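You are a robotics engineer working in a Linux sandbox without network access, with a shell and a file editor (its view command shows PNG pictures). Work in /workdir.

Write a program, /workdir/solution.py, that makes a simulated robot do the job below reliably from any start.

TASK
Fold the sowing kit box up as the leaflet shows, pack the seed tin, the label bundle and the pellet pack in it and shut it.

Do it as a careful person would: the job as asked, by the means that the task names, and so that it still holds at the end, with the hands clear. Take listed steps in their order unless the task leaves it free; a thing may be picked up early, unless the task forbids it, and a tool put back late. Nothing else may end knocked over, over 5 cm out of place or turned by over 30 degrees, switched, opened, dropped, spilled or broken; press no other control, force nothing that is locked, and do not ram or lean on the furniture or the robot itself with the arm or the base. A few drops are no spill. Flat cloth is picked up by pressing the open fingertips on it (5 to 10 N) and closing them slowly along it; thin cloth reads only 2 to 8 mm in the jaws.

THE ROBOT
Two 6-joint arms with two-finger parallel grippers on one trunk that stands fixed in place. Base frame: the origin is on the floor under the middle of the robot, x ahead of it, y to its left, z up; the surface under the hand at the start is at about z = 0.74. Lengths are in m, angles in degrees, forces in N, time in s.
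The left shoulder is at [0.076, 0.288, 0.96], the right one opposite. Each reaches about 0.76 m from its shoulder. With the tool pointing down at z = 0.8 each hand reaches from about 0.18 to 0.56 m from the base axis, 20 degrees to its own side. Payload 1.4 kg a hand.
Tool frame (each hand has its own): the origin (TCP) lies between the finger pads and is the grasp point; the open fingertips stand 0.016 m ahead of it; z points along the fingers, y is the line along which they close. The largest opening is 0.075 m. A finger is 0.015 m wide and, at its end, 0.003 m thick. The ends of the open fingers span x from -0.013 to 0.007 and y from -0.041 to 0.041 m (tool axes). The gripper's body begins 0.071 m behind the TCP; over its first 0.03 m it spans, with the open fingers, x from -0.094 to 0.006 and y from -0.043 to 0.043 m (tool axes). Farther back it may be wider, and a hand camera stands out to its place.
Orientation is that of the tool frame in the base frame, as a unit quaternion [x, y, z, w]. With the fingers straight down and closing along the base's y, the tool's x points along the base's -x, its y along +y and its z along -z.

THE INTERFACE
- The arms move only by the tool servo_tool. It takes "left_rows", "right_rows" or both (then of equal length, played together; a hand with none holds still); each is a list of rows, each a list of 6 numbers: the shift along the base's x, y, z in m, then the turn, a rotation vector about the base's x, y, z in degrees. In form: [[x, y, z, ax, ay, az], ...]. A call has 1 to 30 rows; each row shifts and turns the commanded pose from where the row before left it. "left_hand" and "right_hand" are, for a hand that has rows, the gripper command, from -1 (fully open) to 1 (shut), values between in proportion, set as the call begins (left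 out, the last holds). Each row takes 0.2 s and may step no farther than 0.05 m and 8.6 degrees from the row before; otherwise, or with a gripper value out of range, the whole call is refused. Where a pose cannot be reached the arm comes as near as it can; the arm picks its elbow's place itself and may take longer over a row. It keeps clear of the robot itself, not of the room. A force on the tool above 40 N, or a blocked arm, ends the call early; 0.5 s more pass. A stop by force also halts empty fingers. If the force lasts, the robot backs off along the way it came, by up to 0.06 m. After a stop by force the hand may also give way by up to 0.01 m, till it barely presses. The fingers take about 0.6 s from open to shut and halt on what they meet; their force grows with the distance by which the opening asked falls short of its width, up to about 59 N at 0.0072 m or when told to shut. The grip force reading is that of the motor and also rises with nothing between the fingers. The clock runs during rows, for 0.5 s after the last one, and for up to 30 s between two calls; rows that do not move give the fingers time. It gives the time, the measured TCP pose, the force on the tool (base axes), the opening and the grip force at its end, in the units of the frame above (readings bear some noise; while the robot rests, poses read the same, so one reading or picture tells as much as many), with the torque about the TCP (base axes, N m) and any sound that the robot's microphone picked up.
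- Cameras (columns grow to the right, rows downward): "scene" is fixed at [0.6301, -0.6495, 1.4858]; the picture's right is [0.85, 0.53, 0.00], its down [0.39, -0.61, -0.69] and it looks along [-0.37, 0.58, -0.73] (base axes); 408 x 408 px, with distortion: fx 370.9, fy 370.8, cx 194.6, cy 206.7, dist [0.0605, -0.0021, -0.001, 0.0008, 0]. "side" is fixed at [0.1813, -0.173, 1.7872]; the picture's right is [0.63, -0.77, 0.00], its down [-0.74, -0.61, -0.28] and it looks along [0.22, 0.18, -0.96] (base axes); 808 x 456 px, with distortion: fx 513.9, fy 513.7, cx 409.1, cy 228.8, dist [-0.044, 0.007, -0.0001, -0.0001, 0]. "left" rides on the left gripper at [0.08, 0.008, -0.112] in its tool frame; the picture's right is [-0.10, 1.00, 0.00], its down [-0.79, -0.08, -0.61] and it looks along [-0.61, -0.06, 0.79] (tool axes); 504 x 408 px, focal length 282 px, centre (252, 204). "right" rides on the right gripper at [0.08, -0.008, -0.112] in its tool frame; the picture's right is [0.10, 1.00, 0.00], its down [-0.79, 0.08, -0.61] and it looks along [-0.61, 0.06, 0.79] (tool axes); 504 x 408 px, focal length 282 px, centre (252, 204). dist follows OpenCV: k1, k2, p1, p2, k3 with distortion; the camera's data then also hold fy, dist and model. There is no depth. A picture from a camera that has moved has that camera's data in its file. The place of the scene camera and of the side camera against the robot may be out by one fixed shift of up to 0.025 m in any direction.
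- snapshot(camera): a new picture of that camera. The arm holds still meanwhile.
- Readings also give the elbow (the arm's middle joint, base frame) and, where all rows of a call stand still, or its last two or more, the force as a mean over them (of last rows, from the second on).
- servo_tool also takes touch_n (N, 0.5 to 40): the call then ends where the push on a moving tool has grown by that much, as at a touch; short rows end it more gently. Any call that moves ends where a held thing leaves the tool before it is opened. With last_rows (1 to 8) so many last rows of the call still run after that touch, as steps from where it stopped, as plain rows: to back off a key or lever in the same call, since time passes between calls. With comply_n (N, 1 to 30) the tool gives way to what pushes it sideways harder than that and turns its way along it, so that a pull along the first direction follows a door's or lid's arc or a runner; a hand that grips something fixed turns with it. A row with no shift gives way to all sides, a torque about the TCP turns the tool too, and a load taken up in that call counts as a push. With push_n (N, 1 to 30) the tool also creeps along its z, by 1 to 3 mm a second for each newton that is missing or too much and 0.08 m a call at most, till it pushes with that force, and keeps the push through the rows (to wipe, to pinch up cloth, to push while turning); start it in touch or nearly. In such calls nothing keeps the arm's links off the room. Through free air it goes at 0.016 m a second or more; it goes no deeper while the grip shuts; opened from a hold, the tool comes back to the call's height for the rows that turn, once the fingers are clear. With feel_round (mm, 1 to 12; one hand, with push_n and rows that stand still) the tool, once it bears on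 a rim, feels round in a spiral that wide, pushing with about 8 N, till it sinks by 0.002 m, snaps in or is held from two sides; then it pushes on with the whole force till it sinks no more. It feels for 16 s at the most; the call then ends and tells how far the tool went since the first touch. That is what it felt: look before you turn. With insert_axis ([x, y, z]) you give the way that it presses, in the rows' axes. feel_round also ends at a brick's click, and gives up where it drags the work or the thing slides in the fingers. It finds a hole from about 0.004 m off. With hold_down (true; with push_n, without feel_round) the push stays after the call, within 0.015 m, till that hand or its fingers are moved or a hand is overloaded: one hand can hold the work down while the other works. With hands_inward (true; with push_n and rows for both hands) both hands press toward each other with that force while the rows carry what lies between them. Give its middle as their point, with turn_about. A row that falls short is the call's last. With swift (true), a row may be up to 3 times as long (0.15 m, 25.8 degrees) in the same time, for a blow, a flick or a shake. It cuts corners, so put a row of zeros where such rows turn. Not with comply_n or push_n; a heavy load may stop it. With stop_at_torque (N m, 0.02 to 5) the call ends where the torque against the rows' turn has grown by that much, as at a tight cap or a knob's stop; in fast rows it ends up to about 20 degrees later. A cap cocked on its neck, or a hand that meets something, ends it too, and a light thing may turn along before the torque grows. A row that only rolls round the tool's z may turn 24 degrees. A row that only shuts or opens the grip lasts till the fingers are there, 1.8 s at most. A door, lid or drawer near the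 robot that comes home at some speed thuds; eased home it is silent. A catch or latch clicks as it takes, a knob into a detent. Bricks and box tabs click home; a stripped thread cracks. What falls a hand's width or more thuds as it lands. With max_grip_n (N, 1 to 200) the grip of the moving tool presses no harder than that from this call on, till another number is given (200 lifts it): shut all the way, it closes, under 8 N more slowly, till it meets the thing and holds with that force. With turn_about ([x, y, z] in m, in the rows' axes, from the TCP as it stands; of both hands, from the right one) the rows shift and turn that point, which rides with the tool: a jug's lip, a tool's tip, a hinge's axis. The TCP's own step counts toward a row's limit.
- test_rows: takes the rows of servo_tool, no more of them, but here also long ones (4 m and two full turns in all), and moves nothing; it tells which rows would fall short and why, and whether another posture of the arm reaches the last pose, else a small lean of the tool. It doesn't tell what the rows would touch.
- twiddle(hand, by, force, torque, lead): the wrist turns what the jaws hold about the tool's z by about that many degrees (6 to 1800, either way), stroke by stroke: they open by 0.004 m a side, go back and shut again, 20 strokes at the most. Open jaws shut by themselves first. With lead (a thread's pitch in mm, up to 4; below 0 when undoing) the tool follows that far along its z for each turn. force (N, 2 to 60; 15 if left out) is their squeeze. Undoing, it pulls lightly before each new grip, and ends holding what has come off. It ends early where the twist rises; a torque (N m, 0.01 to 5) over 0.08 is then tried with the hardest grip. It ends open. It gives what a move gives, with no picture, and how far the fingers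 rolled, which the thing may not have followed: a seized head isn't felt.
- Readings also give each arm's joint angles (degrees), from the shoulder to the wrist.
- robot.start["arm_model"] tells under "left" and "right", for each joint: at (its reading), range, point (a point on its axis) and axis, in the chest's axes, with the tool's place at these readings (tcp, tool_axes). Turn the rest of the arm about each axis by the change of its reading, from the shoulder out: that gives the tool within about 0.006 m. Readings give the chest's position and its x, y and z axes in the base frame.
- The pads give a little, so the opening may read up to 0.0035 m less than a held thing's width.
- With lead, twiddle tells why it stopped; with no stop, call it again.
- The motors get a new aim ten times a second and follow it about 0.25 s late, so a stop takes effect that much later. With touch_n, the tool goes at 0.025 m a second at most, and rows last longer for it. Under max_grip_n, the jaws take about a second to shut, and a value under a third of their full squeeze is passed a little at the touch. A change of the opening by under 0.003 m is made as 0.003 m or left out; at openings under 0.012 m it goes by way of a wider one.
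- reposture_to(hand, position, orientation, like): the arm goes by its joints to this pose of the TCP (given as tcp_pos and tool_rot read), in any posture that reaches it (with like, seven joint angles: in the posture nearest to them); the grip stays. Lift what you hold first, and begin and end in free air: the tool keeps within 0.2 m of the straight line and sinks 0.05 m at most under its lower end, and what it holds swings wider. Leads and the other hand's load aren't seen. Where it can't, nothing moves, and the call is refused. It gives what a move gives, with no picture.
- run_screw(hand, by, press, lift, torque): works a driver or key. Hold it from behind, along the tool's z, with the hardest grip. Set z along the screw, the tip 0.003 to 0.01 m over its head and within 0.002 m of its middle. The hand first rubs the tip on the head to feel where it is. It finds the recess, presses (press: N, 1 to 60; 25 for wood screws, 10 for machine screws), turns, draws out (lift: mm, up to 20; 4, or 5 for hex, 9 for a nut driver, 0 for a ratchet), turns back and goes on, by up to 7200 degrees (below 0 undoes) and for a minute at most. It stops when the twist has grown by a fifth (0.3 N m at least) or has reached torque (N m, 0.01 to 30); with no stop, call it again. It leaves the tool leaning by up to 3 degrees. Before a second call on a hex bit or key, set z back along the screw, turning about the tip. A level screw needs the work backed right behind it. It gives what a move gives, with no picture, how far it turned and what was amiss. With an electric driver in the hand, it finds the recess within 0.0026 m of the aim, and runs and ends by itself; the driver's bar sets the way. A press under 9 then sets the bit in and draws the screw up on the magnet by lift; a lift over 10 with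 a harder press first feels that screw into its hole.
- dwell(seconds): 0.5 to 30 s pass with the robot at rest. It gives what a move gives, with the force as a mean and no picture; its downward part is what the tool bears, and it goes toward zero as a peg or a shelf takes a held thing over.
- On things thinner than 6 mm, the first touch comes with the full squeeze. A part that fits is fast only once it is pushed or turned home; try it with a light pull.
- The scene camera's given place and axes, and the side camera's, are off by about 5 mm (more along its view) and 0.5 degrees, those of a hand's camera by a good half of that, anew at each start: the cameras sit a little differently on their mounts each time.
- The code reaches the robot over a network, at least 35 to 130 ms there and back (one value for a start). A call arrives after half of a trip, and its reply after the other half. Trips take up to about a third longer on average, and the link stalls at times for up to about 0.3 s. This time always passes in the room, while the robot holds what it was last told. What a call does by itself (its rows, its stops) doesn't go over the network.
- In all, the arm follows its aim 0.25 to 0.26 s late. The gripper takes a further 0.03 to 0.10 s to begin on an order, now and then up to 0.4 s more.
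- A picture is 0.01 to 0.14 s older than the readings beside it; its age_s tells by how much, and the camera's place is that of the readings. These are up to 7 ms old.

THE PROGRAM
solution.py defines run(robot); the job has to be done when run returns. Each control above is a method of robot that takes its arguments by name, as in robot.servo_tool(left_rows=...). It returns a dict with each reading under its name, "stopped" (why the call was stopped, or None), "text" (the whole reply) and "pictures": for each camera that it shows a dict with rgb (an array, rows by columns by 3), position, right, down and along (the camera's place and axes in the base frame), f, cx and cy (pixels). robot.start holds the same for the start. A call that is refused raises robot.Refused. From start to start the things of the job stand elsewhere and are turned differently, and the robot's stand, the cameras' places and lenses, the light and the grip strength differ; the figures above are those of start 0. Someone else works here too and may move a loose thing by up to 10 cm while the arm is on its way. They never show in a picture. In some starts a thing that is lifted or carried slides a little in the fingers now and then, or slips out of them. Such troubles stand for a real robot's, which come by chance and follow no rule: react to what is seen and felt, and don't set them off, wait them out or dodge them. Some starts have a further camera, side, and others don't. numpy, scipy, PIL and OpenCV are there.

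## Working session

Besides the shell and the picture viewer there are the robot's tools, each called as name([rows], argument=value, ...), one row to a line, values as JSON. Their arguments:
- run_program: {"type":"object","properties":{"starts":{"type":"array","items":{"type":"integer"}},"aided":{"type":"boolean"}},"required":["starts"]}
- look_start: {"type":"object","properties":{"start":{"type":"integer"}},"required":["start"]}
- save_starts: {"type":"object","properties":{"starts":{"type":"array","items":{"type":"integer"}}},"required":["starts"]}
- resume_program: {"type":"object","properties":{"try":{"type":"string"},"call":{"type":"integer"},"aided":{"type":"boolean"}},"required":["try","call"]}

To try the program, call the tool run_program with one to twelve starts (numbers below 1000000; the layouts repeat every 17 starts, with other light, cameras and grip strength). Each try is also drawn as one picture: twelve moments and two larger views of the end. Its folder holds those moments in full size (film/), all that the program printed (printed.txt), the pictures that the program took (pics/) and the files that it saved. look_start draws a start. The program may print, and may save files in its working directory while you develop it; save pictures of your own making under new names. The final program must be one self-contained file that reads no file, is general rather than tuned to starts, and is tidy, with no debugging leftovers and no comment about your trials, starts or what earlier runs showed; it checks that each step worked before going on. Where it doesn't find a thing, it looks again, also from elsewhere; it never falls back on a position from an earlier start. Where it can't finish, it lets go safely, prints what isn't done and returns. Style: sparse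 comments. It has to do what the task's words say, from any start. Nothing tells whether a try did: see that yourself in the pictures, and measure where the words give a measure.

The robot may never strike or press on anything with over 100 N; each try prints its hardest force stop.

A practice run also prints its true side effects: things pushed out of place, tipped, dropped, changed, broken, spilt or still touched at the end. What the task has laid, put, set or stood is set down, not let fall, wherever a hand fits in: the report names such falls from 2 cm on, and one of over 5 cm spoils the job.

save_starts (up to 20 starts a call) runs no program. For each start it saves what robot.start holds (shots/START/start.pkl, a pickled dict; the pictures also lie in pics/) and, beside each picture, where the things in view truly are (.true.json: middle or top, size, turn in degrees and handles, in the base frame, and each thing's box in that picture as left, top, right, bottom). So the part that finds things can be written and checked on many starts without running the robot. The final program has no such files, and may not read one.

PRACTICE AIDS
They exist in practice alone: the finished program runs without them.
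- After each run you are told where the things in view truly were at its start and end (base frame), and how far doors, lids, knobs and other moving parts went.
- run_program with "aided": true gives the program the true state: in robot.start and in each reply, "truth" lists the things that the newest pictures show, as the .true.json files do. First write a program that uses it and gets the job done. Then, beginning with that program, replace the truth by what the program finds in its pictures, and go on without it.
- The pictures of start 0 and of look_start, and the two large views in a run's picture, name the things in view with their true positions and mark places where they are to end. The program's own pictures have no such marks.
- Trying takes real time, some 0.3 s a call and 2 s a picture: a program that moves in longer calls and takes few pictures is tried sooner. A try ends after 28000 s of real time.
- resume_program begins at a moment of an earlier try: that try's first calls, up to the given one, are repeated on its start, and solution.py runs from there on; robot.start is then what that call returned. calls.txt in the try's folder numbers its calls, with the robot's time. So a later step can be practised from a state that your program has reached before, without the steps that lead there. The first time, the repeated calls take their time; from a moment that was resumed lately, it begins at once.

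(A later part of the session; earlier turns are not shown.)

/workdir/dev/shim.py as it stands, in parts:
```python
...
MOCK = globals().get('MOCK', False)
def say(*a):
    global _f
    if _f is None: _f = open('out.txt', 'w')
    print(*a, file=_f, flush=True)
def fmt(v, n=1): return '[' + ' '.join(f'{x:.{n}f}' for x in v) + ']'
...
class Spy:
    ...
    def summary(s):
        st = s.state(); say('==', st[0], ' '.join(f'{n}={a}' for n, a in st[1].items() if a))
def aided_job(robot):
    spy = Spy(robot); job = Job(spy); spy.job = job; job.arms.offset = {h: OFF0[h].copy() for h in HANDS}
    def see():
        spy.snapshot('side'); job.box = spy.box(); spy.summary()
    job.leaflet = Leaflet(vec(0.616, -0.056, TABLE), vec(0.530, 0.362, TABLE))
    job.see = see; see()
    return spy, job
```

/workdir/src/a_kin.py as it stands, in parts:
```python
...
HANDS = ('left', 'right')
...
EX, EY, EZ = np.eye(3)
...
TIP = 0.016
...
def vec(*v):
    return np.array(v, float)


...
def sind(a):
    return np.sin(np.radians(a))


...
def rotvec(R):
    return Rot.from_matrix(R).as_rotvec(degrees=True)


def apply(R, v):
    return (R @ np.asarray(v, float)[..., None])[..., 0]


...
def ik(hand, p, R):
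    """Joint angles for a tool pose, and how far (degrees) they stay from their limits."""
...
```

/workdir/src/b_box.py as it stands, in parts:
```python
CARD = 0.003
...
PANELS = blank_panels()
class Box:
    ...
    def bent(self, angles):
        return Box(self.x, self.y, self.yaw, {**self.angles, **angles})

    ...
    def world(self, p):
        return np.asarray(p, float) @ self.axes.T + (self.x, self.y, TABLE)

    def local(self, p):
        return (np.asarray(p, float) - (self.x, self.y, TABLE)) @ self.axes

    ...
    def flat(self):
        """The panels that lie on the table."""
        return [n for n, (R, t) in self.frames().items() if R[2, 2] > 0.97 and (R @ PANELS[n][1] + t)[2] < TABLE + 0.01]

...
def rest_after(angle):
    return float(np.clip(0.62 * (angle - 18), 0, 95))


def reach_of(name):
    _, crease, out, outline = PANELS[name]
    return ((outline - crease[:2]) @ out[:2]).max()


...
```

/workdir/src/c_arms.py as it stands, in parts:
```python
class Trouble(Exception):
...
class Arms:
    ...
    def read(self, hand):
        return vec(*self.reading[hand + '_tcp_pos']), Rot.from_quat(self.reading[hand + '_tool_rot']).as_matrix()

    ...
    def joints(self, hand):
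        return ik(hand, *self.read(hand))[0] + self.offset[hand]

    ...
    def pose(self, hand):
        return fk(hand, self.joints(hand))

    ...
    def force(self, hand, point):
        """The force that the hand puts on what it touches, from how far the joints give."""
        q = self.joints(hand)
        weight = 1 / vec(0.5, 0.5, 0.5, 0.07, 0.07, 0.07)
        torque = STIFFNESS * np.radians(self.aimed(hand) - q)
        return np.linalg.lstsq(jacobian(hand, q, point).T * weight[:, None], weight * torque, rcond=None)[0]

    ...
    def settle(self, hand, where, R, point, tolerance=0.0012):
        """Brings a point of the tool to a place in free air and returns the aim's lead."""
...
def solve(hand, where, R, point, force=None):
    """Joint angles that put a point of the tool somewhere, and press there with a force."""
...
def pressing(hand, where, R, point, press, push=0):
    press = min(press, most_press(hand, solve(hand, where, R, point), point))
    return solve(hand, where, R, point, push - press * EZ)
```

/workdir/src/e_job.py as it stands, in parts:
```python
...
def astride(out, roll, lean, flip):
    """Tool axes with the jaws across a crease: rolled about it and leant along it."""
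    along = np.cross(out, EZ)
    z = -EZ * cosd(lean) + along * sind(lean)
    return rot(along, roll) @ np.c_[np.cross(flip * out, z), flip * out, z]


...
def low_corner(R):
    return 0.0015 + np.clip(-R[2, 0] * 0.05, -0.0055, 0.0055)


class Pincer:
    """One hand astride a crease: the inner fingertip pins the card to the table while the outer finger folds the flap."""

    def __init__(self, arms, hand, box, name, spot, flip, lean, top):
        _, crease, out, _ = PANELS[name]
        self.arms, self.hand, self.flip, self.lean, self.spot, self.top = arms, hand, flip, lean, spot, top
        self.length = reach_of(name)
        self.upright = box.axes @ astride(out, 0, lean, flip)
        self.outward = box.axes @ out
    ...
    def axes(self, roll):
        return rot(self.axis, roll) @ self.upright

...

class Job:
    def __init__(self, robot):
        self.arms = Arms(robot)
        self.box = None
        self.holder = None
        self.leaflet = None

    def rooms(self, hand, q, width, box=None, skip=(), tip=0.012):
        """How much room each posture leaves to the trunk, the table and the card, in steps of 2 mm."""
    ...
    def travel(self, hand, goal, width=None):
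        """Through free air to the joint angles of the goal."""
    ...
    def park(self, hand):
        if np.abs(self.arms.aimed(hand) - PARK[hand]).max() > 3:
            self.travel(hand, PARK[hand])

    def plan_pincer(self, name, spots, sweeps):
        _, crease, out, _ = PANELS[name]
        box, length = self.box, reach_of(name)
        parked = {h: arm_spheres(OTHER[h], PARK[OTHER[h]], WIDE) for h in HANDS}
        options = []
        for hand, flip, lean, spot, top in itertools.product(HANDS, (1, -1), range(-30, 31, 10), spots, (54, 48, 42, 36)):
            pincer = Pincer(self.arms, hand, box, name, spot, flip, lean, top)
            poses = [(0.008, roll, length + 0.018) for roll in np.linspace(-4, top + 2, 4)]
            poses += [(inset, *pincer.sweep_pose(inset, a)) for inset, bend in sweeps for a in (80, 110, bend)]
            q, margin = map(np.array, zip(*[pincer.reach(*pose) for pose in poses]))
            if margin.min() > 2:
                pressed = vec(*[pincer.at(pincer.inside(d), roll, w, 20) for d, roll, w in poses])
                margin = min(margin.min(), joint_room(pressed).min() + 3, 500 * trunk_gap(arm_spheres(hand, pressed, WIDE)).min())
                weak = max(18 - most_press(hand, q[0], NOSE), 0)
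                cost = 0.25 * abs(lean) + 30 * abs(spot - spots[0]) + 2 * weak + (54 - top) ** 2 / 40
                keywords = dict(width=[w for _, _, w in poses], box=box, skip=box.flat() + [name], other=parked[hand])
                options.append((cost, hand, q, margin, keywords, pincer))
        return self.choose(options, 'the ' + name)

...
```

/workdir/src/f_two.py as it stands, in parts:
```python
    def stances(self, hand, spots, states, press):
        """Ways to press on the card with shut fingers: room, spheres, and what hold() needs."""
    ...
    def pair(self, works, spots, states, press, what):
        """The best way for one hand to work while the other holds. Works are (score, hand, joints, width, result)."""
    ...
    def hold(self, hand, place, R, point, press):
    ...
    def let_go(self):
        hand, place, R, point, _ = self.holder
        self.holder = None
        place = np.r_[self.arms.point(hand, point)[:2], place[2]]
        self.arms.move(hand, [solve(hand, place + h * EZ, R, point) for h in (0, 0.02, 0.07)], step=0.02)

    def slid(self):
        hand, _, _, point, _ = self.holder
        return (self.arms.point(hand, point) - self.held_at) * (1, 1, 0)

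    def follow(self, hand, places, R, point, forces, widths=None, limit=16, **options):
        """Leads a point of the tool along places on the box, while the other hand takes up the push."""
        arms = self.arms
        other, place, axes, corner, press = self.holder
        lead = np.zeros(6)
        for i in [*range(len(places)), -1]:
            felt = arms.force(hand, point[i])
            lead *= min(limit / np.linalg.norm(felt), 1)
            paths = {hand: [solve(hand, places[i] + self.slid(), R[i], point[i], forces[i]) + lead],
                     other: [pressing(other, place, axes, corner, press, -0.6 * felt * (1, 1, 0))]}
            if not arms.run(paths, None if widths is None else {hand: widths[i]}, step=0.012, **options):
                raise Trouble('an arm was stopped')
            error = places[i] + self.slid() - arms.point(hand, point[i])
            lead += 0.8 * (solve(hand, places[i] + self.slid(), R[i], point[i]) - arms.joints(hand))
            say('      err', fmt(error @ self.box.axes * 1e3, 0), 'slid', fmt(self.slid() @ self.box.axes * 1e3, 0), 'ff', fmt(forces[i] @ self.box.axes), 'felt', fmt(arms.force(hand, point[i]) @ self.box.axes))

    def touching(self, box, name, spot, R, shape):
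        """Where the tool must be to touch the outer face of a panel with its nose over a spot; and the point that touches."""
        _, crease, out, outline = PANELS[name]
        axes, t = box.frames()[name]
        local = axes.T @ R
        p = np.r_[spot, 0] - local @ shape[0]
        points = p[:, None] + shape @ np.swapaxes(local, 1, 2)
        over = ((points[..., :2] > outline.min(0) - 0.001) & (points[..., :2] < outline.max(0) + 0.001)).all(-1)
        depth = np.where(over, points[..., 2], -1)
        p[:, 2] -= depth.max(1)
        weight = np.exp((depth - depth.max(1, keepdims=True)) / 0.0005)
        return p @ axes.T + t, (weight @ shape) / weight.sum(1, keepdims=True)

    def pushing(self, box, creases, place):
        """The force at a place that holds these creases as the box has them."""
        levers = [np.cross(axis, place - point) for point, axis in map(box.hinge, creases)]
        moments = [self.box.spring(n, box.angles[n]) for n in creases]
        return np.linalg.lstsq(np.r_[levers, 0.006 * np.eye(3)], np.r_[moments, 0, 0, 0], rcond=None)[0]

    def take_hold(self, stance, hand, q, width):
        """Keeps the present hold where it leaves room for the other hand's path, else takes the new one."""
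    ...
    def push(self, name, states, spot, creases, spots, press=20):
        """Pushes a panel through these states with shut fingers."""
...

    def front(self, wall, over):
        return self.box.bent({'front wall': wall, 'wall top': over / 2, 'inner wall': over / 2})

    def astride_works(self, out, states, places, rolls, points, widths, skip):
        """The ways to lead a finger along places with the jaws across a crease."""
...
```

View /workdir/pics/m.png

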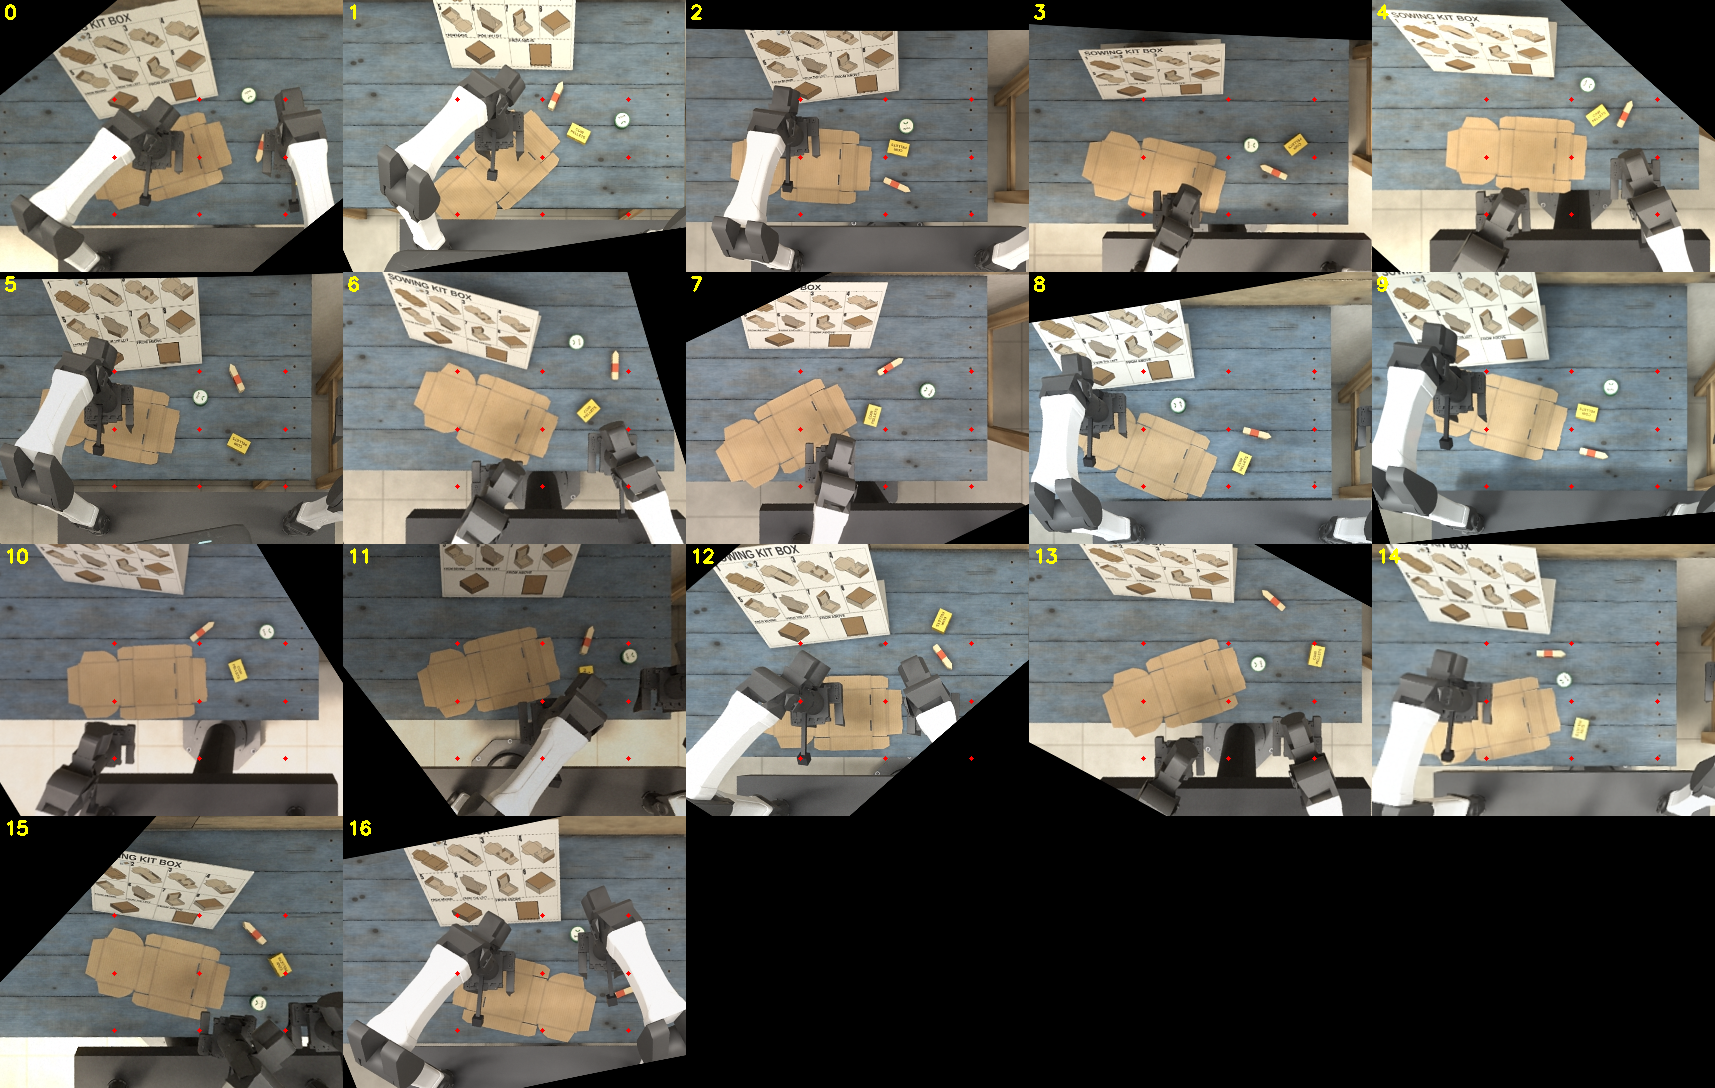

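```bash
cd /workdir; cp src/e_job.py dev/old_pincer.py; python - <<'E'
s=open('src/e_job.py').read()
a=s.index("class Pincer:");b=s.index("class Job:")
s=s[:a]+s[b:]
s=s[:s.index("    def plan_pincer")].rstrip()+"\n"
open('src/e_job.py','w').write(s)
s=open('src/f_two.py').read()
a=s.index("    def follow(");b=s.index("    def touching(")
s=s[:a]+'''    def bear(self, hand, path, push, width=None, **options):
        """Moves the working hand while the holding one takes up its push."""
        other, place, R, corner, press = self.holder
        paths = {hand: path, other: [pressing(other, place, R, corner, press, -0.65 * push * (1, 1, 0))]}
        if not self.arms.run(paths, None if width is None else {hand: width}, **{'step': 0.012, **options}):
            raise Trouble('an arm was stopped')

    def follow(self, hand, places, R, point, forces, widths=None, loose=None, limit=16, **options):
        """Leads a point of the tool along places on the box; the error along the loose axes is left to the forces.
        Returns how many places were passed before the tool strayed along those."""
        arms = self.arms
        lead, felt = np.zeros(6), forces[0]
        for i, before in zip([*range(len(places)), -1], [0, *range(len(places))]):
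            aim = solve(hand, places[i] + self.slid(), R[i], point[i], forces[i]) + lead
            self.bear(hand, [aim], felt + forces[i] - forces[before], None if widths is None else widths[i], **options)
            error = places[i] + self.slid() - arms.point(hand, point[i])
            stray = np.zeros(3) if loose is None else (error @ loose[i]) * loose[i]
            felt = arms.force(hand, point[i])
            say('      err', fmt(error @ self.box.axes * 1e3, 0), 'slid', fmt(self.slid() @ self.box.axes * 1e3, 0), 'ff', fmt(forces[i] @ self.box.axes), 'felt', fmt(felt @ self.box.axes))
            if np.linalg.norm(stray) > 0.009 and not MOCK:
                return before
            lead += 0.8 * (solve(hand, places[i] + self.slid() - stray, R[i], point[i]) - arms.joints(hand))
            lead *= min(limit / np.linalg.norm(felt), 1)
        return len(places)

'''+s[b:]
a=s.index("    def front(")
s=s[:a]+'''    def astride_works(self, out, states, places, rolls, points, widths, skip, cost=0.0):
        """The ways to lead a finger along places with the jaws across a crease."""
        works = []
        for hand, flip, lean in itertools.product(HANDS, (1, -1), range(-40, 41, 10)):
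            R, point = self.astride_tool(out, rolls, points, flip, lean)
            q, margin = ik(hand, places - apply(R, point), R)
            if margin.min() > 3:
                room = min(self.rooms(hand, a, w, s, skip) for a, w, s in zip(q, widths, states))
                works.append((min(margin.min(), room, 20) - 0.2 * abs(lean) - cost, hand, q, np.mean(widths), (hand, flip, lean, q)))
        return works

    def astride_tool(self, out, rolls, points, flip, lean):
        corner = low_corner(self.box.axes @ astride(out, 0, lean, flip))
        return self.box.axes @ astride(out, rolls, lean, flip), points * (1, flip, 1) + corner * EX

    def edge_path(self, creases, angles, spot, bite, last_roll):
        """How the outer finger carries a flap by its edge through these angles."""
        name = creases[-1]
        _, crease, out, _ = PANELS[name]
        states = [self.box.bent(dict.fromkeys(creases, a / len(creases))) for a in angles]
        frames = [s.frames()[name] for s in states]
        edge = crease + spot * np.cross(out, EZ) + reach_of(name) * out - CARD / 2 * EZ
        radial = vec(*[R @ out for R, _ in frames])
        rolls = np.interp(angles, (50, 130), (-6, last_roll))
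        widths = np.interp(angles, (45, 90), (0.06, 0.024))
        past = angles > 90 + rolls
        places = vec(*[t + R @ edge for R, t in frames]) - bite * past[:, None] * radial
        points = np.c_[0 * widths, widths / 2, TIP - bite * ~past]
        return states, places, rolls, points, widths, radial

    def fold_flat(self, creases, bend, spots, holds):
        """Folds a flap that lies on the table. Friction lifts its edge a little, so that the finger then gets under it."""
        box, arms, name = self.box, self.arms, creases[-1]
        out, length = PANELS[name][2], reach_of(name)
        works = []
        for spot, last_roll in itertools.product(spots, (-25, -6, 15)):
            path = self.edge_path(creases, np.linspace(0, bend, 7), spot, 0.0, last_roll)
            found = self.astride_works(out, *path[:5], box.flat(), 40 * abs(spot - spots[0]) + 0.05 * abs(last_roll + 6))
            works += [(*w[:4], (*w[4], spot, last_roll)) for w in found]
        (hand, flip, lean, q, spot, last_roll), stance = self.pair(works, holds, path[0][::2], 20, 'the ' + name)
        say(name, hand, flip, lean, spot, last_roll, 'hold', stance[0], fmt(box.local(stance[1]) * 1e3), fmt(-stance[2][:, 2] @ box.axes, 2))
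        self.take_hold(stance, hand, q, 0.04)
        outward = box.axes @ out
        for attempt in range(5):
            angle = sum(box.angles[n] for n in creases)
            bite = np.clip(length * sind(min(angle, 90)) - 0.002, 0, 0.011)
            low = bite < 0.005
            if not low and bend < 90:
                break
            goal = 26 + 21 * len(creases) if low else bend
            angles = np.linspace(angle, goal, int((goal - angle) / 11) + 2)
            states, places, rolls, points, widths, radial = self.edge_path(creases, angles, spot, bite, last_roll)
            R, point = self.astride_tool(out, rolls, points, flip, lean)
            squeeze = 10.0 if low else np.interp(angles, (35, 70), (3, 0))[:, None]
            forces = vec(*[0.7 * self.pushing(s, creases[-1:], p) for s, p in zip(states, places)]) - squeeze * radial
            start = places[0] + self.slid() + 0.008 * outward
            if attempt == 0:
                self.travel(hand, solve(hand, start + 0.06 * EZ, R[0], point[0]), widths[0])
            self.bear(hand, [solve(hand, start + 0.012 * EZ, R[0], point[0])], np.zeros(3), widths[0])
            if low:
                start += arms.settle(hand, start + 0.006 * EZ, R[0], point[0], 0.002)
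                self.bear(hand, [solve(hand, start, R[0], point[0], -4 * EZ)], np.zeros(3), step=0.006)
                place = np.r_[places[0][:2] + self.slid()[:2], arms.point(hand, point[0])[2]]
                self.bear(hand, [solve(hand, place, R[0], point[0], forces[0] - 4 * EZ - 2 * outward)], forces[0], step=0.008)
                places += arms.point(hand, point[0]) - self.slid() - places[0]
            passed = self.follow(hand, places, R, point, forces, widths, radial * (angles < 70)[:, None])
            reached = angles[passed - 1] if passed else angle
            box.angles.update(dict.fromkeys(creases, max(rest_after(reached / len(creases)), angle / len(creases))))
            if low or passed < len(angles):
                here = arms.point(hand, point[0]) + 0.004 * EZ
                away = places[max(passed - 1, 0)] + self.slid() + 0.004 * EZ
                clear = np.r_[start[:2], away[2]]
                self.bear(hand, [solve(hand, p, R[0], point[0]) for p in (away if passed == len(angles) else here, clear)], np.zeros(3), widths[0], step=0.015)
                continue
            back = np.flatnonzero(angles > rest_after(bend) - 25)[::-1]
            path = [solve(hand, places[k] + self.slid(), R[k], point[k]) for k in back]
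            k = back[-1]
            self.bear(hand, path, np.zeros(3), 0.04, step=0.02)
            self.bear(hand, [solve(hand, places[k] + 0.05 * EZ, R[k], point[k])], np.zeros(3), step=0.02)
            return
        else:
            raise Trouble(f'the {name} did not fold')
        self.bear(hand, [solve(hand, start + 0.07 * EZ, R[0], point[0])], np.zeros(3), step=0.02)
'''
open('src/f_two.py','w').write(s)
E
cat > dev/t5.py <<'E'
def run(robot):
    spy,job=aided_job(robot)
    for name,s in (('left side',-1),('right side',1)):
        job.fold_flat([name],165,[0,0.03,-0.03],[(-s*x,y) for y in (0,-0.03,0.03) for x in (0.04,0.065,0.11) if x<0.1 or s<0])
        if not MOCK: job.see()
    job.let_go();job.park('left');job.park('right');job.see()
E
time ./mk dev/t5.py; grep -v 'err' /tmp/dry/out.txt | cut -c1-100 | head -50
```

```text
row out of reach, call 19 right [ 45.  12. 177. -19.   8.  63.] -2.4
row out of reach, call 20 right [-133.   69.  161.  -39.   -8. -119.] -0.6
row out of reach, call 21 right [-132.   71.  164.  -44.   -7. -120.] -1.5
dry ok, calls 84
== box 406 93 16.3 
pair the left side 11.9
left side right 1 10 -0.03 -25 hold left [65.0 30.0 3.0] [0.14 0.48 0.87]
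#2 R[-172 -445 244] w75 f[0 0 0]
#3 L[64 25 76] w0 f[0 0 0] 
#4 L[64 25 14] w0 f[0 0 0] 
#5 L[62 27 3] w0 f[0 0 -2] 
#6 L[59 28 3] w0 f[0 0 -19] 
#7 R[-101 -40 71] w60 f[0 0 0] 
#8 R[-109 -25 64] w60 f[0 0 0] 
#9 L[59 28 3] w0 f[0 0 -19] R[-109 -25 16] w60 f[0 0 0] 
#10 R[-109 -25 10] w60 f[0 0 0] 
#11 L[59 28 3] w0 f[0 0 -19] R[-107 -23 6] w60 f[0 0 -5] 
#12 L[-50 67 3] w0 f[0 0 -18] R[-14 -11 38] w60 f[0 0 0] 
#13 L[-50 67 3] w0 f[0 0 -18] R[67 -4 66] w60 f[0 0 0] 
#14 L[59 28 3] w0 f[0 0 -19] R[58 -16 39] w60 f[0 0 0] 
#15 L[58 28 3] w0 f[0 0 -19] R[72 -124 31] w60 f[0 0 0] 
#16 L[59 28 3] w0 f[0 0 -19] R[-5 -103 33] w60 f[0 0 0] 
#17 L[62 27 3] w0 f[0 0 -19] R[-92 -120 47] w60 f[0 0 0] 
#18 L[64 27 3] w0 f[0 0 -19] R[-237 -186 30] w58 f[0 0 0] 
#19 L[59 28 3] w0 f[0 0 -19] R[-298 -203 27] w58 f[0 0 -33] 
#20 L[59 28 3] w0 f[0 0 -19] R[-301 -205 28] w58 f[0 0 -34] 
#21 L[59 28 3] w0 f[0 0 -19] R[-106 -157 9] w60 f[0 0 -12] 
#22 L[59 28 3] w0 f[0 0 -19] R[-109 -25 69] w60 f[0 0 0] 
#23 L[59 28 3] w0 f[0 0 -19] R[-106 -23 20] w60 f[0 0 0] 
#24 L[24 36 3] w0 f[0 0 -20] R[-77 -19 13] w60 f[0 0 0] 
#25 L[56 28 3] w0 f[0 0 -19] R[-111 -5 8] w60 f[0 0 0] 
#26 L[56 28 3] w0 f[0 0 -19] R[-66 -27 28] w60 f[0 0 0] 
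#27 L[57 28 3] w0 f[0 0 -19] R[-69 -22 25] w56 f[0 0 0] 
#28 L[59 28 3] w0 f[0 0 -19] R[-70 -22 26] w48 f[0 0 0] 
#29 L[57 28 3] w0 f[0 0 -19] R[-65 -22 30] w40 f[0 0 0] 
#30 L[39 32 3] w0 f[0 0 -20] R[-62 -21 46] w31 f[0 0 0] 
#31 L[53 29 3] w0 f[0 0 -19] R[-102 -19 42] w24 f[0 0 0] 
#32 L[55 28 3] w0 f[0 0 -19] R[-62 -26 40] w24 f[0 0 0] 
#33 L[58 28 3] w0 f[0 0 -19] R[-62 -27 37] w24 f[0 0 0] 
#34 L[61 27 3] w0 f[0 0 -19] R[-58 -28 32] w24 f[0 0 0] 
#35 L[64 27 3] w0 f[0 0 -19] R[-52 -29 26] w24 f[0 0 0] 
#36 L[67 27 3] w0 f[0 0 -18] R[-45 -30 20] w24 f[0 0 0] 
#37 L[70 26 3] w0 f[0 0 -18] R[-41 -31 13] w24 f[0 0 0] 
#38 L[72 26 3] w0 f[0 0 -18] R[-36 -30 8] w24 f[0 0 -0] 
#39 L[59 28 3] w0 f[0 0 -19] R[-23 -28 15] w24 f[0 0 0] 
#40 L[59 28 3] w0 f[0 0 -19] R[-78 -23 41] w40 f[0 0 0] 
#41 L[59 28 3] w0 f[0 0 -19] R[-78 -23 91] w40 f[0 0 0] 
pair the right side 6.1
right side left 1 20 -0.03 -25 hold right [-40.0 -30.0 3.0] [0.24 -0.44 0.87]
#42 L[59 28 76] w0 f[0 0 0] 
#43 L[42 289 244] w0 f[0 0 0] 
#44 R[-44 -26 76] w0 f[0 0 0] 
#45 R[-44 -26 76] w0 f[0 0 0] 
#46 R[-44 -26 14] w0 f[0 0 0] 
real	0m11.953s
user	0m11.426s
sys	0m0.515s
```

```bash
cd /workdir; sed -i 's/squeeze = 10.0 if low/squeeze = 8.0 if low/; s/forces\[0\] - 4 \* EZ - 2 \* outward/forces[0] - 4 * EZ - outward/' src/f_two.py; ./mk dev/t5.py >/dev/null
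```

```text
(no output)
```

run_program(starts=[0], aided=true)

```text
start 0: the program crashed; ended at 79 s after 47 calls; force stops 0; side effects: kit box is still touched; picture: runs/031_start0/film.png
truly, at the start (base frame, m): sowing kit box middle [0.406, 0.093, 0.741], turned 16.0 degrees; seed tin middle [0.613, -0.158, 0.75], turned 118.0 degrees; sowing kit box inside top [0.406, 0.094, 0.743], turned 16.0 degrees; label bundle middle [0.431, -0.2, 0.749], turned -17.0 degrees; pellet pack middle [0.342, -0.332, 0.75], turned -178.0 degrees; sowing kit box left side middle [0.305, 0.063, 0.741], turned to -0.0 degrees (shut 90.0, open 0.0); sowing kit box left back ear middle [0.277, 0.159, 0.741], turned to 0.0 degrees (shut 90.0, open 0.0); sowing kit box left front ear middle [0.334, -0.036, 0.741], turned to -0.0 degrees (shut 90.0, open 0.0); sowing kit box back wall middle [0.378, 0.189, 0.741], turned to -0.0 degrees (shut 90.0, open 0.0); sowing kit box front wall middle [0.435, -0.004, 0.741], turned to -0.0 degrees (shut 90.0, open 0.0); sowing kit box wall top middle [0.442, -0.03, 0.741], turned to -0.0 degrees (shut 90.0, open 0.0); sowing kit box inner wall middle [0.45, -0.056, 0.741], turned to 0.0 degrees (shut 90.0, open 0.0); sowing kit box right side middle [0.508, 0.122, 0.741], turned to -0.0 degrees (shut 90.0, open 0.0); sowing kit box left lid wing middle [0.258, 0.257, 0.741], turned to 0.0 degrees (shut 90.0, open 0.0); sowing kit box lid middle [0.351, 0.281, 0.741], turned to 0.0 degrees (shut 90.0, open 0.0); sowing kit box right back ear middle [0.479, 0.218, 0.741], turned to 0.0 degrees (shut 90.0, open 0.0)
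truly, at the end (base frame, m): sowing kit box middle [0.41, 0.091, 0.741], turned 19.0 degrees; seed tin middle [0.613, -0.158, 0.75], turned 118.0 degrees; sowing kit box inside top [0.409, 0.092, 0.743], turned 19.0 degrees; label bundle middle [0.431, -0.2, 0.749], turned -17.0 degrees; pellet pack middle [0.342, -0.332, 0.75], turned -178.0 degrees; sowing kit box left side middle [0.31, 0.057, 0.742], turned to -0.0 degrees (shut 90.0, open 0.0); sowing kit box right side middle [0.51, 0.125, 0.742], turned to 1.5 degrees (shut 90.0, open 0.0); sowing kit box left front ear middle [0.343, -0.04, 0.742], turned to -0.0 degrees (shut 90.0, open 0.0); sowing kit box right back ear middle [0.477, 0.22, 0.742], turned to 0.2 degrees (shut 90.0, open 0.0); sowing kit box back wall middle [0.377, 0.186, 0.742], turned to 0.2 degrees (shut 90.0, open 0.0); sowing kit box left back ear middle [0.278, 0.152, 0.742], turned to 0.1 degrees (shut 90.0, open 0.0); sowing kit box front wall middle [0.443, -0.004, 0.742], turned to 0.0 degrees (shut 90.0, open 0.0); sowing kit box right front ear middle [0.543, 0.028, 0.742], turned to -0.0 degrees (shut 90.0, open 0.0); sowing kit box wall top middle [0.451, -0.03, 0.742], turned to -0.0 degrees (shut 90.0, open 0.0); sowing kit box right lid wing middle [0.435, 0.31, 0.742], turned to 0.2 degrees (shut 90.0, open 0.0); sowing kit box inner wall middle [0.46, -0.056, 0.742], turned to -0.0 degrees (shut 90.0, open 0.0)
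truly, parts that move: sowing kit box left side turns from 90 (shut) to 0 (open) degrees: -0 at the start, -0 to 13.5 on the way, -0 at the end; sowing kit box left back ear turns from 90 (shut) to 0 (open) degrees: 0 at the start, 0 to 0.1 on the way, 0.1 at the end; sowing kit box left front ear turns from 90 (shut) to 0 (open) degrees: -0 at the start, -0.1 to -0 on the way, -0 at the end; sowing kit box back wall turns from 90 (shut) to 0 (open) degrees: -0 at the start, -0 to 1.1 on the way, 0.2 at the end; sowing kit box front wall turns from 90 (shut) to 0 (open) degrees: -0 at the start, -0 to 0.1 on the way, 0 at the end; sowing kit box wall top turns from 90 (shut) to 0 (open) degrees: -0 at the start, -0 to -0 on the way, -0 at the end; sowing kit box inner wall turns from 90 (shut) to 0 (open) degrees: 0 at the start, 0 to 0 on the way, -0 at the end; sowing kit box right side turns from 90 (shut) to 0 (open) degrees: -0 at the start, -0 to 2.9 on the way, 1.5 at the end
Traceback (most recent call last):
  File "solution.py", line 813, in run
    job.fold_flat([name],165,[0,0.03,-0.03],[(-s*x,y) for y in (0,-0.03,0.03) for x in (0.04,0.065,0.11) if x<0.1 or s<0])
    ~~~~~~~~~~~~~^^^^^^^^^^^^^^^^^^^^^^^^^^^^^^^^^^^^^^^^^^^^^^^^^^^^^^^^^^^^^^^^^^^^^^^^^^^^^^^^^^^^^^^^^^^^^^^^^^^^^^^^^
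  File "solution.py", line 749, in fold_flat
    raise Trouble(f'the {name} did not fold')
<run_path>.Trouble: the left side did not fold
```

```bash
cd /workdir; cat > oe <<'E'
#!/bin/bash
# latest log with the err lines joined to their calls
/workdir/o | python3 -c "
import sys,re
out=[]
for l in sys.stdin:
    l=l.rstrip()
    if l.startswith('      err') and out: out[-1]+=' |'+re.sub(r'slid \[-?0 -?0 0\] ','',l[5:]).replace('-0.0','0').replace('.0 ',' ')
    else: out.append(l)
print('\n'.join(re.sub(r'-0\b(?!\.)','0',l)[:230] for l in out))"
E
chmod +x oe; ./oe
```

```text
== box 406 93 16.3
pair the left side 11.9
left side right 1 10 -0.03 -25 hold left [65.0 30.0 3.0] [0.14 0.48 0.87]
#2 R[-171 -445 244] w75 f[-1 1 -1]
#3 L[62 24 78] w0 f[1 0 0]
#4 L[65 24 17] w0 f[3 -1 -1]
#5 L[60 26 5] w0 f[0 0 -3]
#6 L[60 29 2] w0 f[-1 0 -19]
#7 R[-101 -40 74] w60 f[-1 0 0]
#8 R[-110 -25 66] w60 f[0 0 0]
#9 L[60 29 2] w0 f[0 1 -18] R[-108 -23 19] w60 f[0 -1 0]
#10 R[-108 -24 12] w60 f[1 1 -1]
#11 L[60 29 2] w0 f[-1 1 -18] R[-111 -26 5] w60 f[-1 0 -4]
#12 L[54 30 1] w0 f[-4 2 -18] R[-94 -26 7] w61 f[10 1 -2]
#13 L[54 31 1] w0 f[-4 0 -18] R[-94 -25 11] w61 f[10 2 0] LS=5 box 407 92 16.9 | err [0 1 -4] slid [-6 1 0] ff [8 0 0.0] felt [7.9 0.5 -2.0]
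#14 L[54 30 1] w0 f[-5 0 -18] R[-94 -27 11] w61 f[11 2 0] LS=6 box 408 92 17.2 | err [0 3 3] slid [-5 1 0] ff [8 0 -0.3] felt [7.5 0.5 -0.5]
#15 L[55 31 1] w0 f[-5 0 -19] R[-93 -26 17] w61 f[8 2 2] LS=11 box 409 91 18.1 | err [0 5 5] slid [-5 1 0] ff [8.2 0 -0.7] felt [7.6 1 0.6]
#16 L[55 31 1] w0 f[-5 0 -19] R[-92 -27 20] w61 f[9 2 2] LS=12 RS=1 box 409 91 18.1 tilt1 | err [2 5 9] slid [-5 1 0] ff [8.3 0 -1.3] felt [7.5 1.4 2.9]
#17 L[54 30 2] w0 f[-4 -1 -20] R[-92 -26 28] w61 f[8 3 2] BW=1 LS=14 RS=3 box 410 91 18.2 tilt3 | err [5 5 7] slid [-4 0 0] ff [8.1 0 -2.4] felt [7.7 1.9 3.3]
#18 L[54 30 1] w0 f[-4 0 -18] R[-22 -3 70] w58 f[-1 -1 -1] BW=0 LS=0 RS=2 box 410 91 18.8 | err [-62 -21 -22] slid [-5 0 0] ff [7.8 0 -3.5] felt [0.8 0.1 0.6]
#19 L[59 28 2] w0 f[0 0 -17] R[-112 -17 32] w61 f[-2 -2 0]
#20 L[59 28 2] w0 f[0 0 -18] R[-111 -15 22] w61 f[-1 -1 -1]
#21 R[-111 -15 15] w61 f[1 0 0]
#22 L[59 28 2] w0 f[0 0 -17] R[-116 -19 5] w61 f[0 0 -5]
#23 L[54 30 1] w0 f[-4 -1 -18] R[-95 -18 7] w61 f[6 0 -4]
#24 L[54 30 1] w0 f[-5 1 -18] R[-94 -20 8] w61 f[9 0 0] | err [-1 2 -1] slid [-5 1 0] ff [8 0 -0.9] felt [7.5 0.3 -1.1]
#25 L[54 30 1] w0 f[-5 0 -18] R[-41 -11 31] w61 f[0 0 0] | err [-53 -11 -11] slid [-5 1 0] ff [7.9 0 -1.2] felt [1.2 -0.1 0.2]
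#26 L[59 29 2] w0 f[-1 1 -18] R[-112 -18 8] w61 f[-1 -1 -1]
#27 L[59 29 2] w0 f[0 0 -17] R[-112 -17 16] w61 f[-1 0 0]
#28 R[-111 -16 15] w61 f[1 0 -1]
#29 L[59 29 2] w0 f[0 1 -16] R[-114 -19 5] w61 f[-1 0 -4]
#30 L[54 30 1] w0 f[-7 1 -18] R[-95 -19 7] w61 f[6 -1 -4]
#31 L[54 30 1] w0 f[-5 0 -18] R[-94 -22 8] w61 f[9 0 0] | err [-1 3 -1] slid [-5 1 0] ff [8 0 -0.9] felt [7.6 0.5 -1.3]
#32 L[54 30 1] w0 f[-5 1 -18] R[-39 -9 33] w61 f[-2 -1 1] | err [-54 -13 -12] slid [-5 1 0] ff [7.9 0 -1.2] felt [1.1 -0.1 -0.2]
#33 L[59 28 2] w0 f[-1 -1 -18] R[-113 -18 9] w61 f[-1 -1 0]
#34 L[59 28 2] w0 f[0 0 -18] R[-113 -18 16] w61 f[-1 0 0]
#35 R[-111 -17 14] w61 f[1 1 0]
#36 L[59 28 2] w0 f[0 0 -17] R[-115 -19 5] w61 f[-1 0 -5]
#37 L[54 30 1] w0 f[-6 0 -19] R[-95 -21 7] w61 f[6 -1 -5]  box 410 91 18.9
#38 L[54 30 1] w0 f[-5 0 -18] R[-94 -24 6] w61 f[11 3 0] | err [-1 3 0] slid [-5 1 0] ff [8 0 -0.9] felt [7.4 0.4 -0.7]
#39 L[54 30 1] w0 f[-5 -1 -19] R[-48 -17 24] w61 f[-1 1 0] | err [-45 -7 -5] slid [-5 1 0] ff [7.9 0 -1.2] felt [1.2 -0.3 2.4]
#40 L[59 29 2] w0 f[-1 0 -19] R[-113 -18 9] w61 f[-1 -1 1]
#41 L[59 29 2] w0 f[-1 0 -18] R[-114 -18 16] w61 f[0 0 0]
#42 R[-111 -16 15] w61 f[0 1 -1]
#43 L[59 29 2] w0 f[0 0 -18] R[-116 -18 5] w61 f[-1 1 -4]
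#44 L[54 30 0] w0 f[-5 0 -18] R[-95 -21 7] w61 f[9 0 -4]
#45 L[54 30 0] w0 f[-5 0 -19] R[-94 -24 8] w61 f[7 0 1] | err [0 3 -1] slid [-5 1 0] ff [8 0 -0.9] felt [7.3 0.4 -1.2]
#46 L[54 30 1] w0 f[-5 0 -18] R[-42 -12 30] w61 f[-2 -1 1]  box 410 91 19.0 | err [-51 -12 -10] slid [-5 1 0] ff [7.9 0 -1.2] felt [0.9 -0.4 0.5]
#47 L[59 28 2] w0 f[-1 -1 -19] R[-113 -18 9] w61 f[-1 -1 0]
```

```bash
cd /workdir; ls runs/031_start0 runs/031_start0/pics | head -30; python - <<'E'
import pickle
st=pickle.load(open('shots/0/start.pkl','rb'));print(st.keys())
E
```

```text
runs/031_start0:
calls.txt
film
film.png
out.txt
pics
printed.txt
solution.py

runs/031_start0/pics:
000_left.json
000_left.png
000_right.json
000_right.png
000_scene.json
000_scene.png
000_side.json
000_side.png
001_side.json
001_side.png
dict_keys(['stopped', 'text', 't', 'left_tcp_pos', 'left_tool_rot', 'left_force', 'left_ft_torque', 'left_width', 'left_grip_force', 'left_joint angles', 'left_elbow', 'right_tcp_pos', 'right_tool_rot', 'right_force', 'right_ft_torque', 'right_width', 'right_grip_force', 'right_joint angles', 'right_elbow', 'chest position', 'chest axes', 'pictures', 'arm_model'])
```

```bash
cd /workdir; cat > dev/t7.py <<'E'
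def run(robot):
    spy,job=aided_job(robot);arms=job.arms;spy.verbose=False
    name='left side';out=-EX;hand='right'
    stance=[f for f in job.stances('left',[(0.02,0.02)],[job.box],20) if (-f[2][2][:,2]@job.box.axes)[1]>0.45][0][2]
    job.hold(*stance);first=True
    for flip,lean,roll,w,F,down in ((1,10,-6,.06,8,4),(1,10,-6,.06,8,4),(1,0,-4,.075,8,4),(1,0,-4,.075,8,9),(1,0,-4,.075,5,9),(1,0,-4,.075,11,9),(1,0,-15,.03,8,9),(1,-10,-4,.075,8,9)):
        job.box=box=spy.box();job.held_at=arms.point('left',stance[3]);outward=box.axes@out
        R,point=job.astride_tool(out,roll,vec(0,w/2,TIP),flip,lean)
        edge=box.world(vec(-0.1303,-0.02,0));start=edge+0.008*outward
        if first: job.travel(hand,solve(hand,start+0.06*EZ,R,point),w);first=False
        job.bear(hand,[solve(hand,start+0.02*EZ,R,point)],np.zeros(3),w)
        start=start+arms.settle(hand,start+0.006*EZ,R,point,0.002)
        job.bear(hand,[solve(hand,start,R,point,-down*EZ)],np.zeros(3),step=0.006)
        def st():
            p,Rm=arms.pose(hand);l=box.local(p+Rm@point)*1e3
            return f"({l[0]:.1f},{l[2]:.1f} r{rotvec(Rm@R.T)@np.cross(outward,EZ)+roll:.1f} LS{spy.box().angles[name]:.1f})"
        o=st();place=np.r_[edge[:2],arms.point(hand,point)[2]];push=-F*outward
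        job.bear(hand,[solve(hand,place,R,point,push-down*EZ-outward)],push,step=0.008);o+=st()
        place=arms.point(hand,point)
        for f,h in ((-2,0),(0,0),(1,0.002),(2,0.005),(2.5,0.009),(3,0.012)):
            job.bear(hand,[solve(hand,place+h*EZ,R,point,push+f*EZ)],push,step=0.008);o+=st()
            if (place-arms.point(hand,point))@outward>0.012 and not MOCK: break
        say(flip,lean,roll,w,F,down,o)
        job.bear(hand,[solve(hand,arms.point(hand,point)+0.003*EZ,R,point),solve(hand,start+0.02*EZ,R,point)],np.zeros(3),step=0.015)
    spy.summary()
E
./mk dev/t7.py | tail -1
```

```text
dry ok, calls 94
```

run_program(starts=[0], aided=true)

```text
start 0: the program crashed; ended at 91 s after 70 calls; force stops 0; side effects: kit box is still touched; kit box left side is still touched; picture: runs/032_start0/film.png
truly, at the start (base frame, m): sowing kit box middle [0.406, 0.093, 0.741], turned 16.0 degrees; seed tin middle [0.613, -0.158, 0.75], turned 118.0 degrees; sowing kit box inside top [0.406, 0.094, 0.743], turned 16.0 degrees; label bundle middle [0.431, -0.2, 0.749], turned -17.0 degrees; pellet pack middle [0.342, -0.332, 0.75], turned -178.0 degrees; sowing kit box left side middle [0.305, 0.063, 0.741], turned to -0.0 degrees (shut 90.0, open 0.0); sowing kit box left back ear middle [0.277, 0.159, 0.741], turned to 0.0 degrees (shut 90.0, open 0.0); sowing kit box left front ear middle [0.334, -0.036, 0.741], turned to -0.0 degrees (shut 90.0, open 0.0); sowing kit box back wall middle [0.378, 0.189, 0.741], turned to -0.0 degrees (shut 90.0, open 0.0); sowing kit box front wall middle [0.435, -0.004, 0.741], turned to -0.0 degrees (shut 90.0, open 0.0); sowing kit box wall top middle [0.442, -0.03, 0.741], turned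 to -0.0 degrees (shut 90.0, open 0.0); sowing kit box inner wall middle [0.45, -0.056, 0.741], turned to 0.0 degrees (shut 90.0, open 0.0); sowing kit box right side middle [0.508, 0.122, 0.741], turned to -0.0 degrees (shut 90.0, open 0.0); sowing kit box left lid wing middle [0.258, 0.257, 0.741], turned to 0.0 degrees (shut 90.0, open 0.0); sowing kit box lid middle [0.351, 0.281, 0.741], turned to 0.0 degrees (shut 90.0, open 0.0); sowing kit box right back ear middle [0.479, 0.218, 0.741], turned to 0.0 degrees (shut 90.0, open 0.0)
truly, at the end (base frame, m): sowing kit box middle [0.407, 0.093, 0.741], turned 17.0 degrees; seed tin middle [0.613, -0.158, 0.75], turned 118.0 degrees; sowing kit box inside top [0.406, 0.094, 0.743], turned 17.0 degrees; label bundle middle [0.431, -0.2, 0.749], turned -17.0 degrees; pellet pack middle [0.342, -0.332, 0.75], turned -178.0 degrees; sowing kit box left side middle [0.305, 0.062, 0.744], turned to 5.0 degrees (shut 90.0, open 0.0); sowing kit box back wall middle [0.378, 0.189, 0.741], turned to 0.1 degrees (shut 90.0, open 0.0); sowing kit box left front ear middle [0.335, -0.036, 0.744], turned to 0.0 degrees (shut 90.0, open 0.0); sowing kit box right side middle [0.508, 0.123, 0.742], turned to 0.1 degrees (shut 90.0, open 0.0); sowing kit box right back ear middle [0.479, 0.219, 0.742], turned to 0.1 degrees (shut 90.0, open 0.0); sowing kit box front wall middle [0.435, -0.004, 0.742], turned to -0.0 degrees (shut 90.0, open 0.0); sowing kit box left back ear middle [0.277, 0.159, 0.744], turned to 0.1 degrees (shut 90.0, open 0.0); sowing kit box wall top middle [0.443, -0.03, 0.742], turned to -0.0 degrees (shut 90.0, open 0.0); sowing kit box right front ear middle [0.537, 0.025, 0.742], turned to -0.0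 degrees (shut 90.0, open 0.0); sowing kit box inner wall middle [0.451, -0.056, 0.742], turned to -0.0 degrees (shut 90.0, open 0.0); sowing kit box lid middle [0.35, 0.281, 0.742], turned to -0.1 degrees (shut 90.0, open 0.0)
truly, parts that move: sowing kit box left side turns from 90 (shut) to 0 (open) degrees: -0 at the start, -0 to 12.8 on the way, 5 at the end; sowing kit box left back ear turns from 90 (shut) to 0 (open) degrees: 0 at the start, 0 to 0.1 on the way, 0.1 at the end; sowing kit box left front ear turns from 90 (shut) to 0 (open) degrees: -0 at the start, -0 to -0 on the way, 0 at the end; sowing kit box back wall turns from 90 (shut) to 0 (open) degrees: -0 at the start, -0 to 0.1 on the way, 0.1 at the end; sowing kit box front wall turns from 90 (shut) to 0 (open) degrees: -0 at the start, -0 to -0 on the way, -0 at the end; sowing kit box wall top turns from 90 (shut) to 0 (open) degrees: -0 at the start, -0 to -0 on the way, -0 at the end; sowing kit box inner wall turns from 90 (shut) to 0 (open) degrees: 0 at the start, 0 to 0 on the way, -0 at the end; sowing kit box right side turns from 90 (shut) to 0 (open) degrees: -0 at the start, -0 to 0.1 on the way, 0.1 at the end
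Traceback (most recent call last):
  File "solution.py", line 830, in run
    job.bear(hand,[solve(hand,place+h*EZ,R,point,push+f*EZ)],push,step=0.008);o+=st()
    ~~~~~~~~^^^^^^^^^^^^^^^^^^^^^^^^^^^^^^^^^^^^^^^^^^^^^^^^^^^^^^^^^^^^^^^^^
  File "solution.py", line 565, in bear
    raise Trouble('an arm was stopped')
<run_path>.Trouble: an arm was stopped
```

```bash
cd /workdir; ./o
```

```text
== box 406 93 16.3 
1 10 -6 0.06 8 4 (-140.6,1.2 r-5.7 LS0.0)(-123.9,2.0 r-7.6 LS-0.0)(-123.8,2.1 r-6.6 LS0.0)(-123.2,4.6 r-6.4 LS2.2)(-123.2,4.6 r-6.3 LS2.3)(-122.9,5.5 r-6.3 LS2.9)(-122.7,10.0 r-6.4 LS8.7)(-122.2,13.0 r-6.3 LS12.2)
1 10 -6 0.06 8 4 (-140.8,1.3 r-5.7 LS0.0)(-123.3,2.1 r-7.8 LS0.0)(-123.7,2.2 r-6.2 LS0.0)(-123.3,3.1 r-6.3 LS0.8)(-123.2,3.4 r-6.3 LS0.9)(-123.0,6.2 r-6.2 LS4.1)(-122.8,10.4 r-6.2 LS9.0)(-122.3,13.6 r-6.2 LS12.8)
1 0 -4 0.075 8 4 (-138.8,1.5 r-3.9 LS0.0)(-124.6,2.5 r-5.6 LS0.0)(-124.7,2.3 r-4.5 LS0.0)(-124.1,4.4 r-4.4 LS1.8)(-124.2,4.2 r-4.3 LS1.7)(-124.1,7.5 r-4.2 LS5.1)(-123.6,10.7 r-4.2 LS9.3)(-123.3,13.0 r-4.2 LS12.0)
1 0 -4 0.075 8 9 (-140.6,0.8 r-3.6 LS0.0)(-131.0,1.6 r-4.1 LS0.0)(-124.8,2.3 r-5.6 LS-0.0)(-124.6,2.6 r-5.6 LS0.1)(-124.4,5.1 r-5.5 LS2.3)(-124.5,6.8 r-5.5 LS5.0)(-124.0,10.9 r-5.6 LS9.5)(-123.7,12.9 r-5.7 LS12.0)
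1 0 -4 0.075 5 9 (-140.2,1.0 r-3.7 LS0.0)(-135.7,0.7 r-3.0 LS0.0)(-128.9,2.0 r-5.5 LS0.0)(-127.1,2.6 r-5.9 LS0.1)(-127.0,2.9 r-5.9 LS0.1)(-126.8,6.2 r-5.9 LS4.0)(-126.7,9.2 r-5.9 LS7.1)(-104.3,25.0 r-10.5 LS0.4)
#70 L[6 26 -1] w0 f[-7 1 -17] R[-87 -24 10] w75 f[12 2 -0] right hand out of reach, approached as far as the arm can: row 1 (row 1: the arm would meet the other arm; short by 0.003 m and 0.0 degrees)
```

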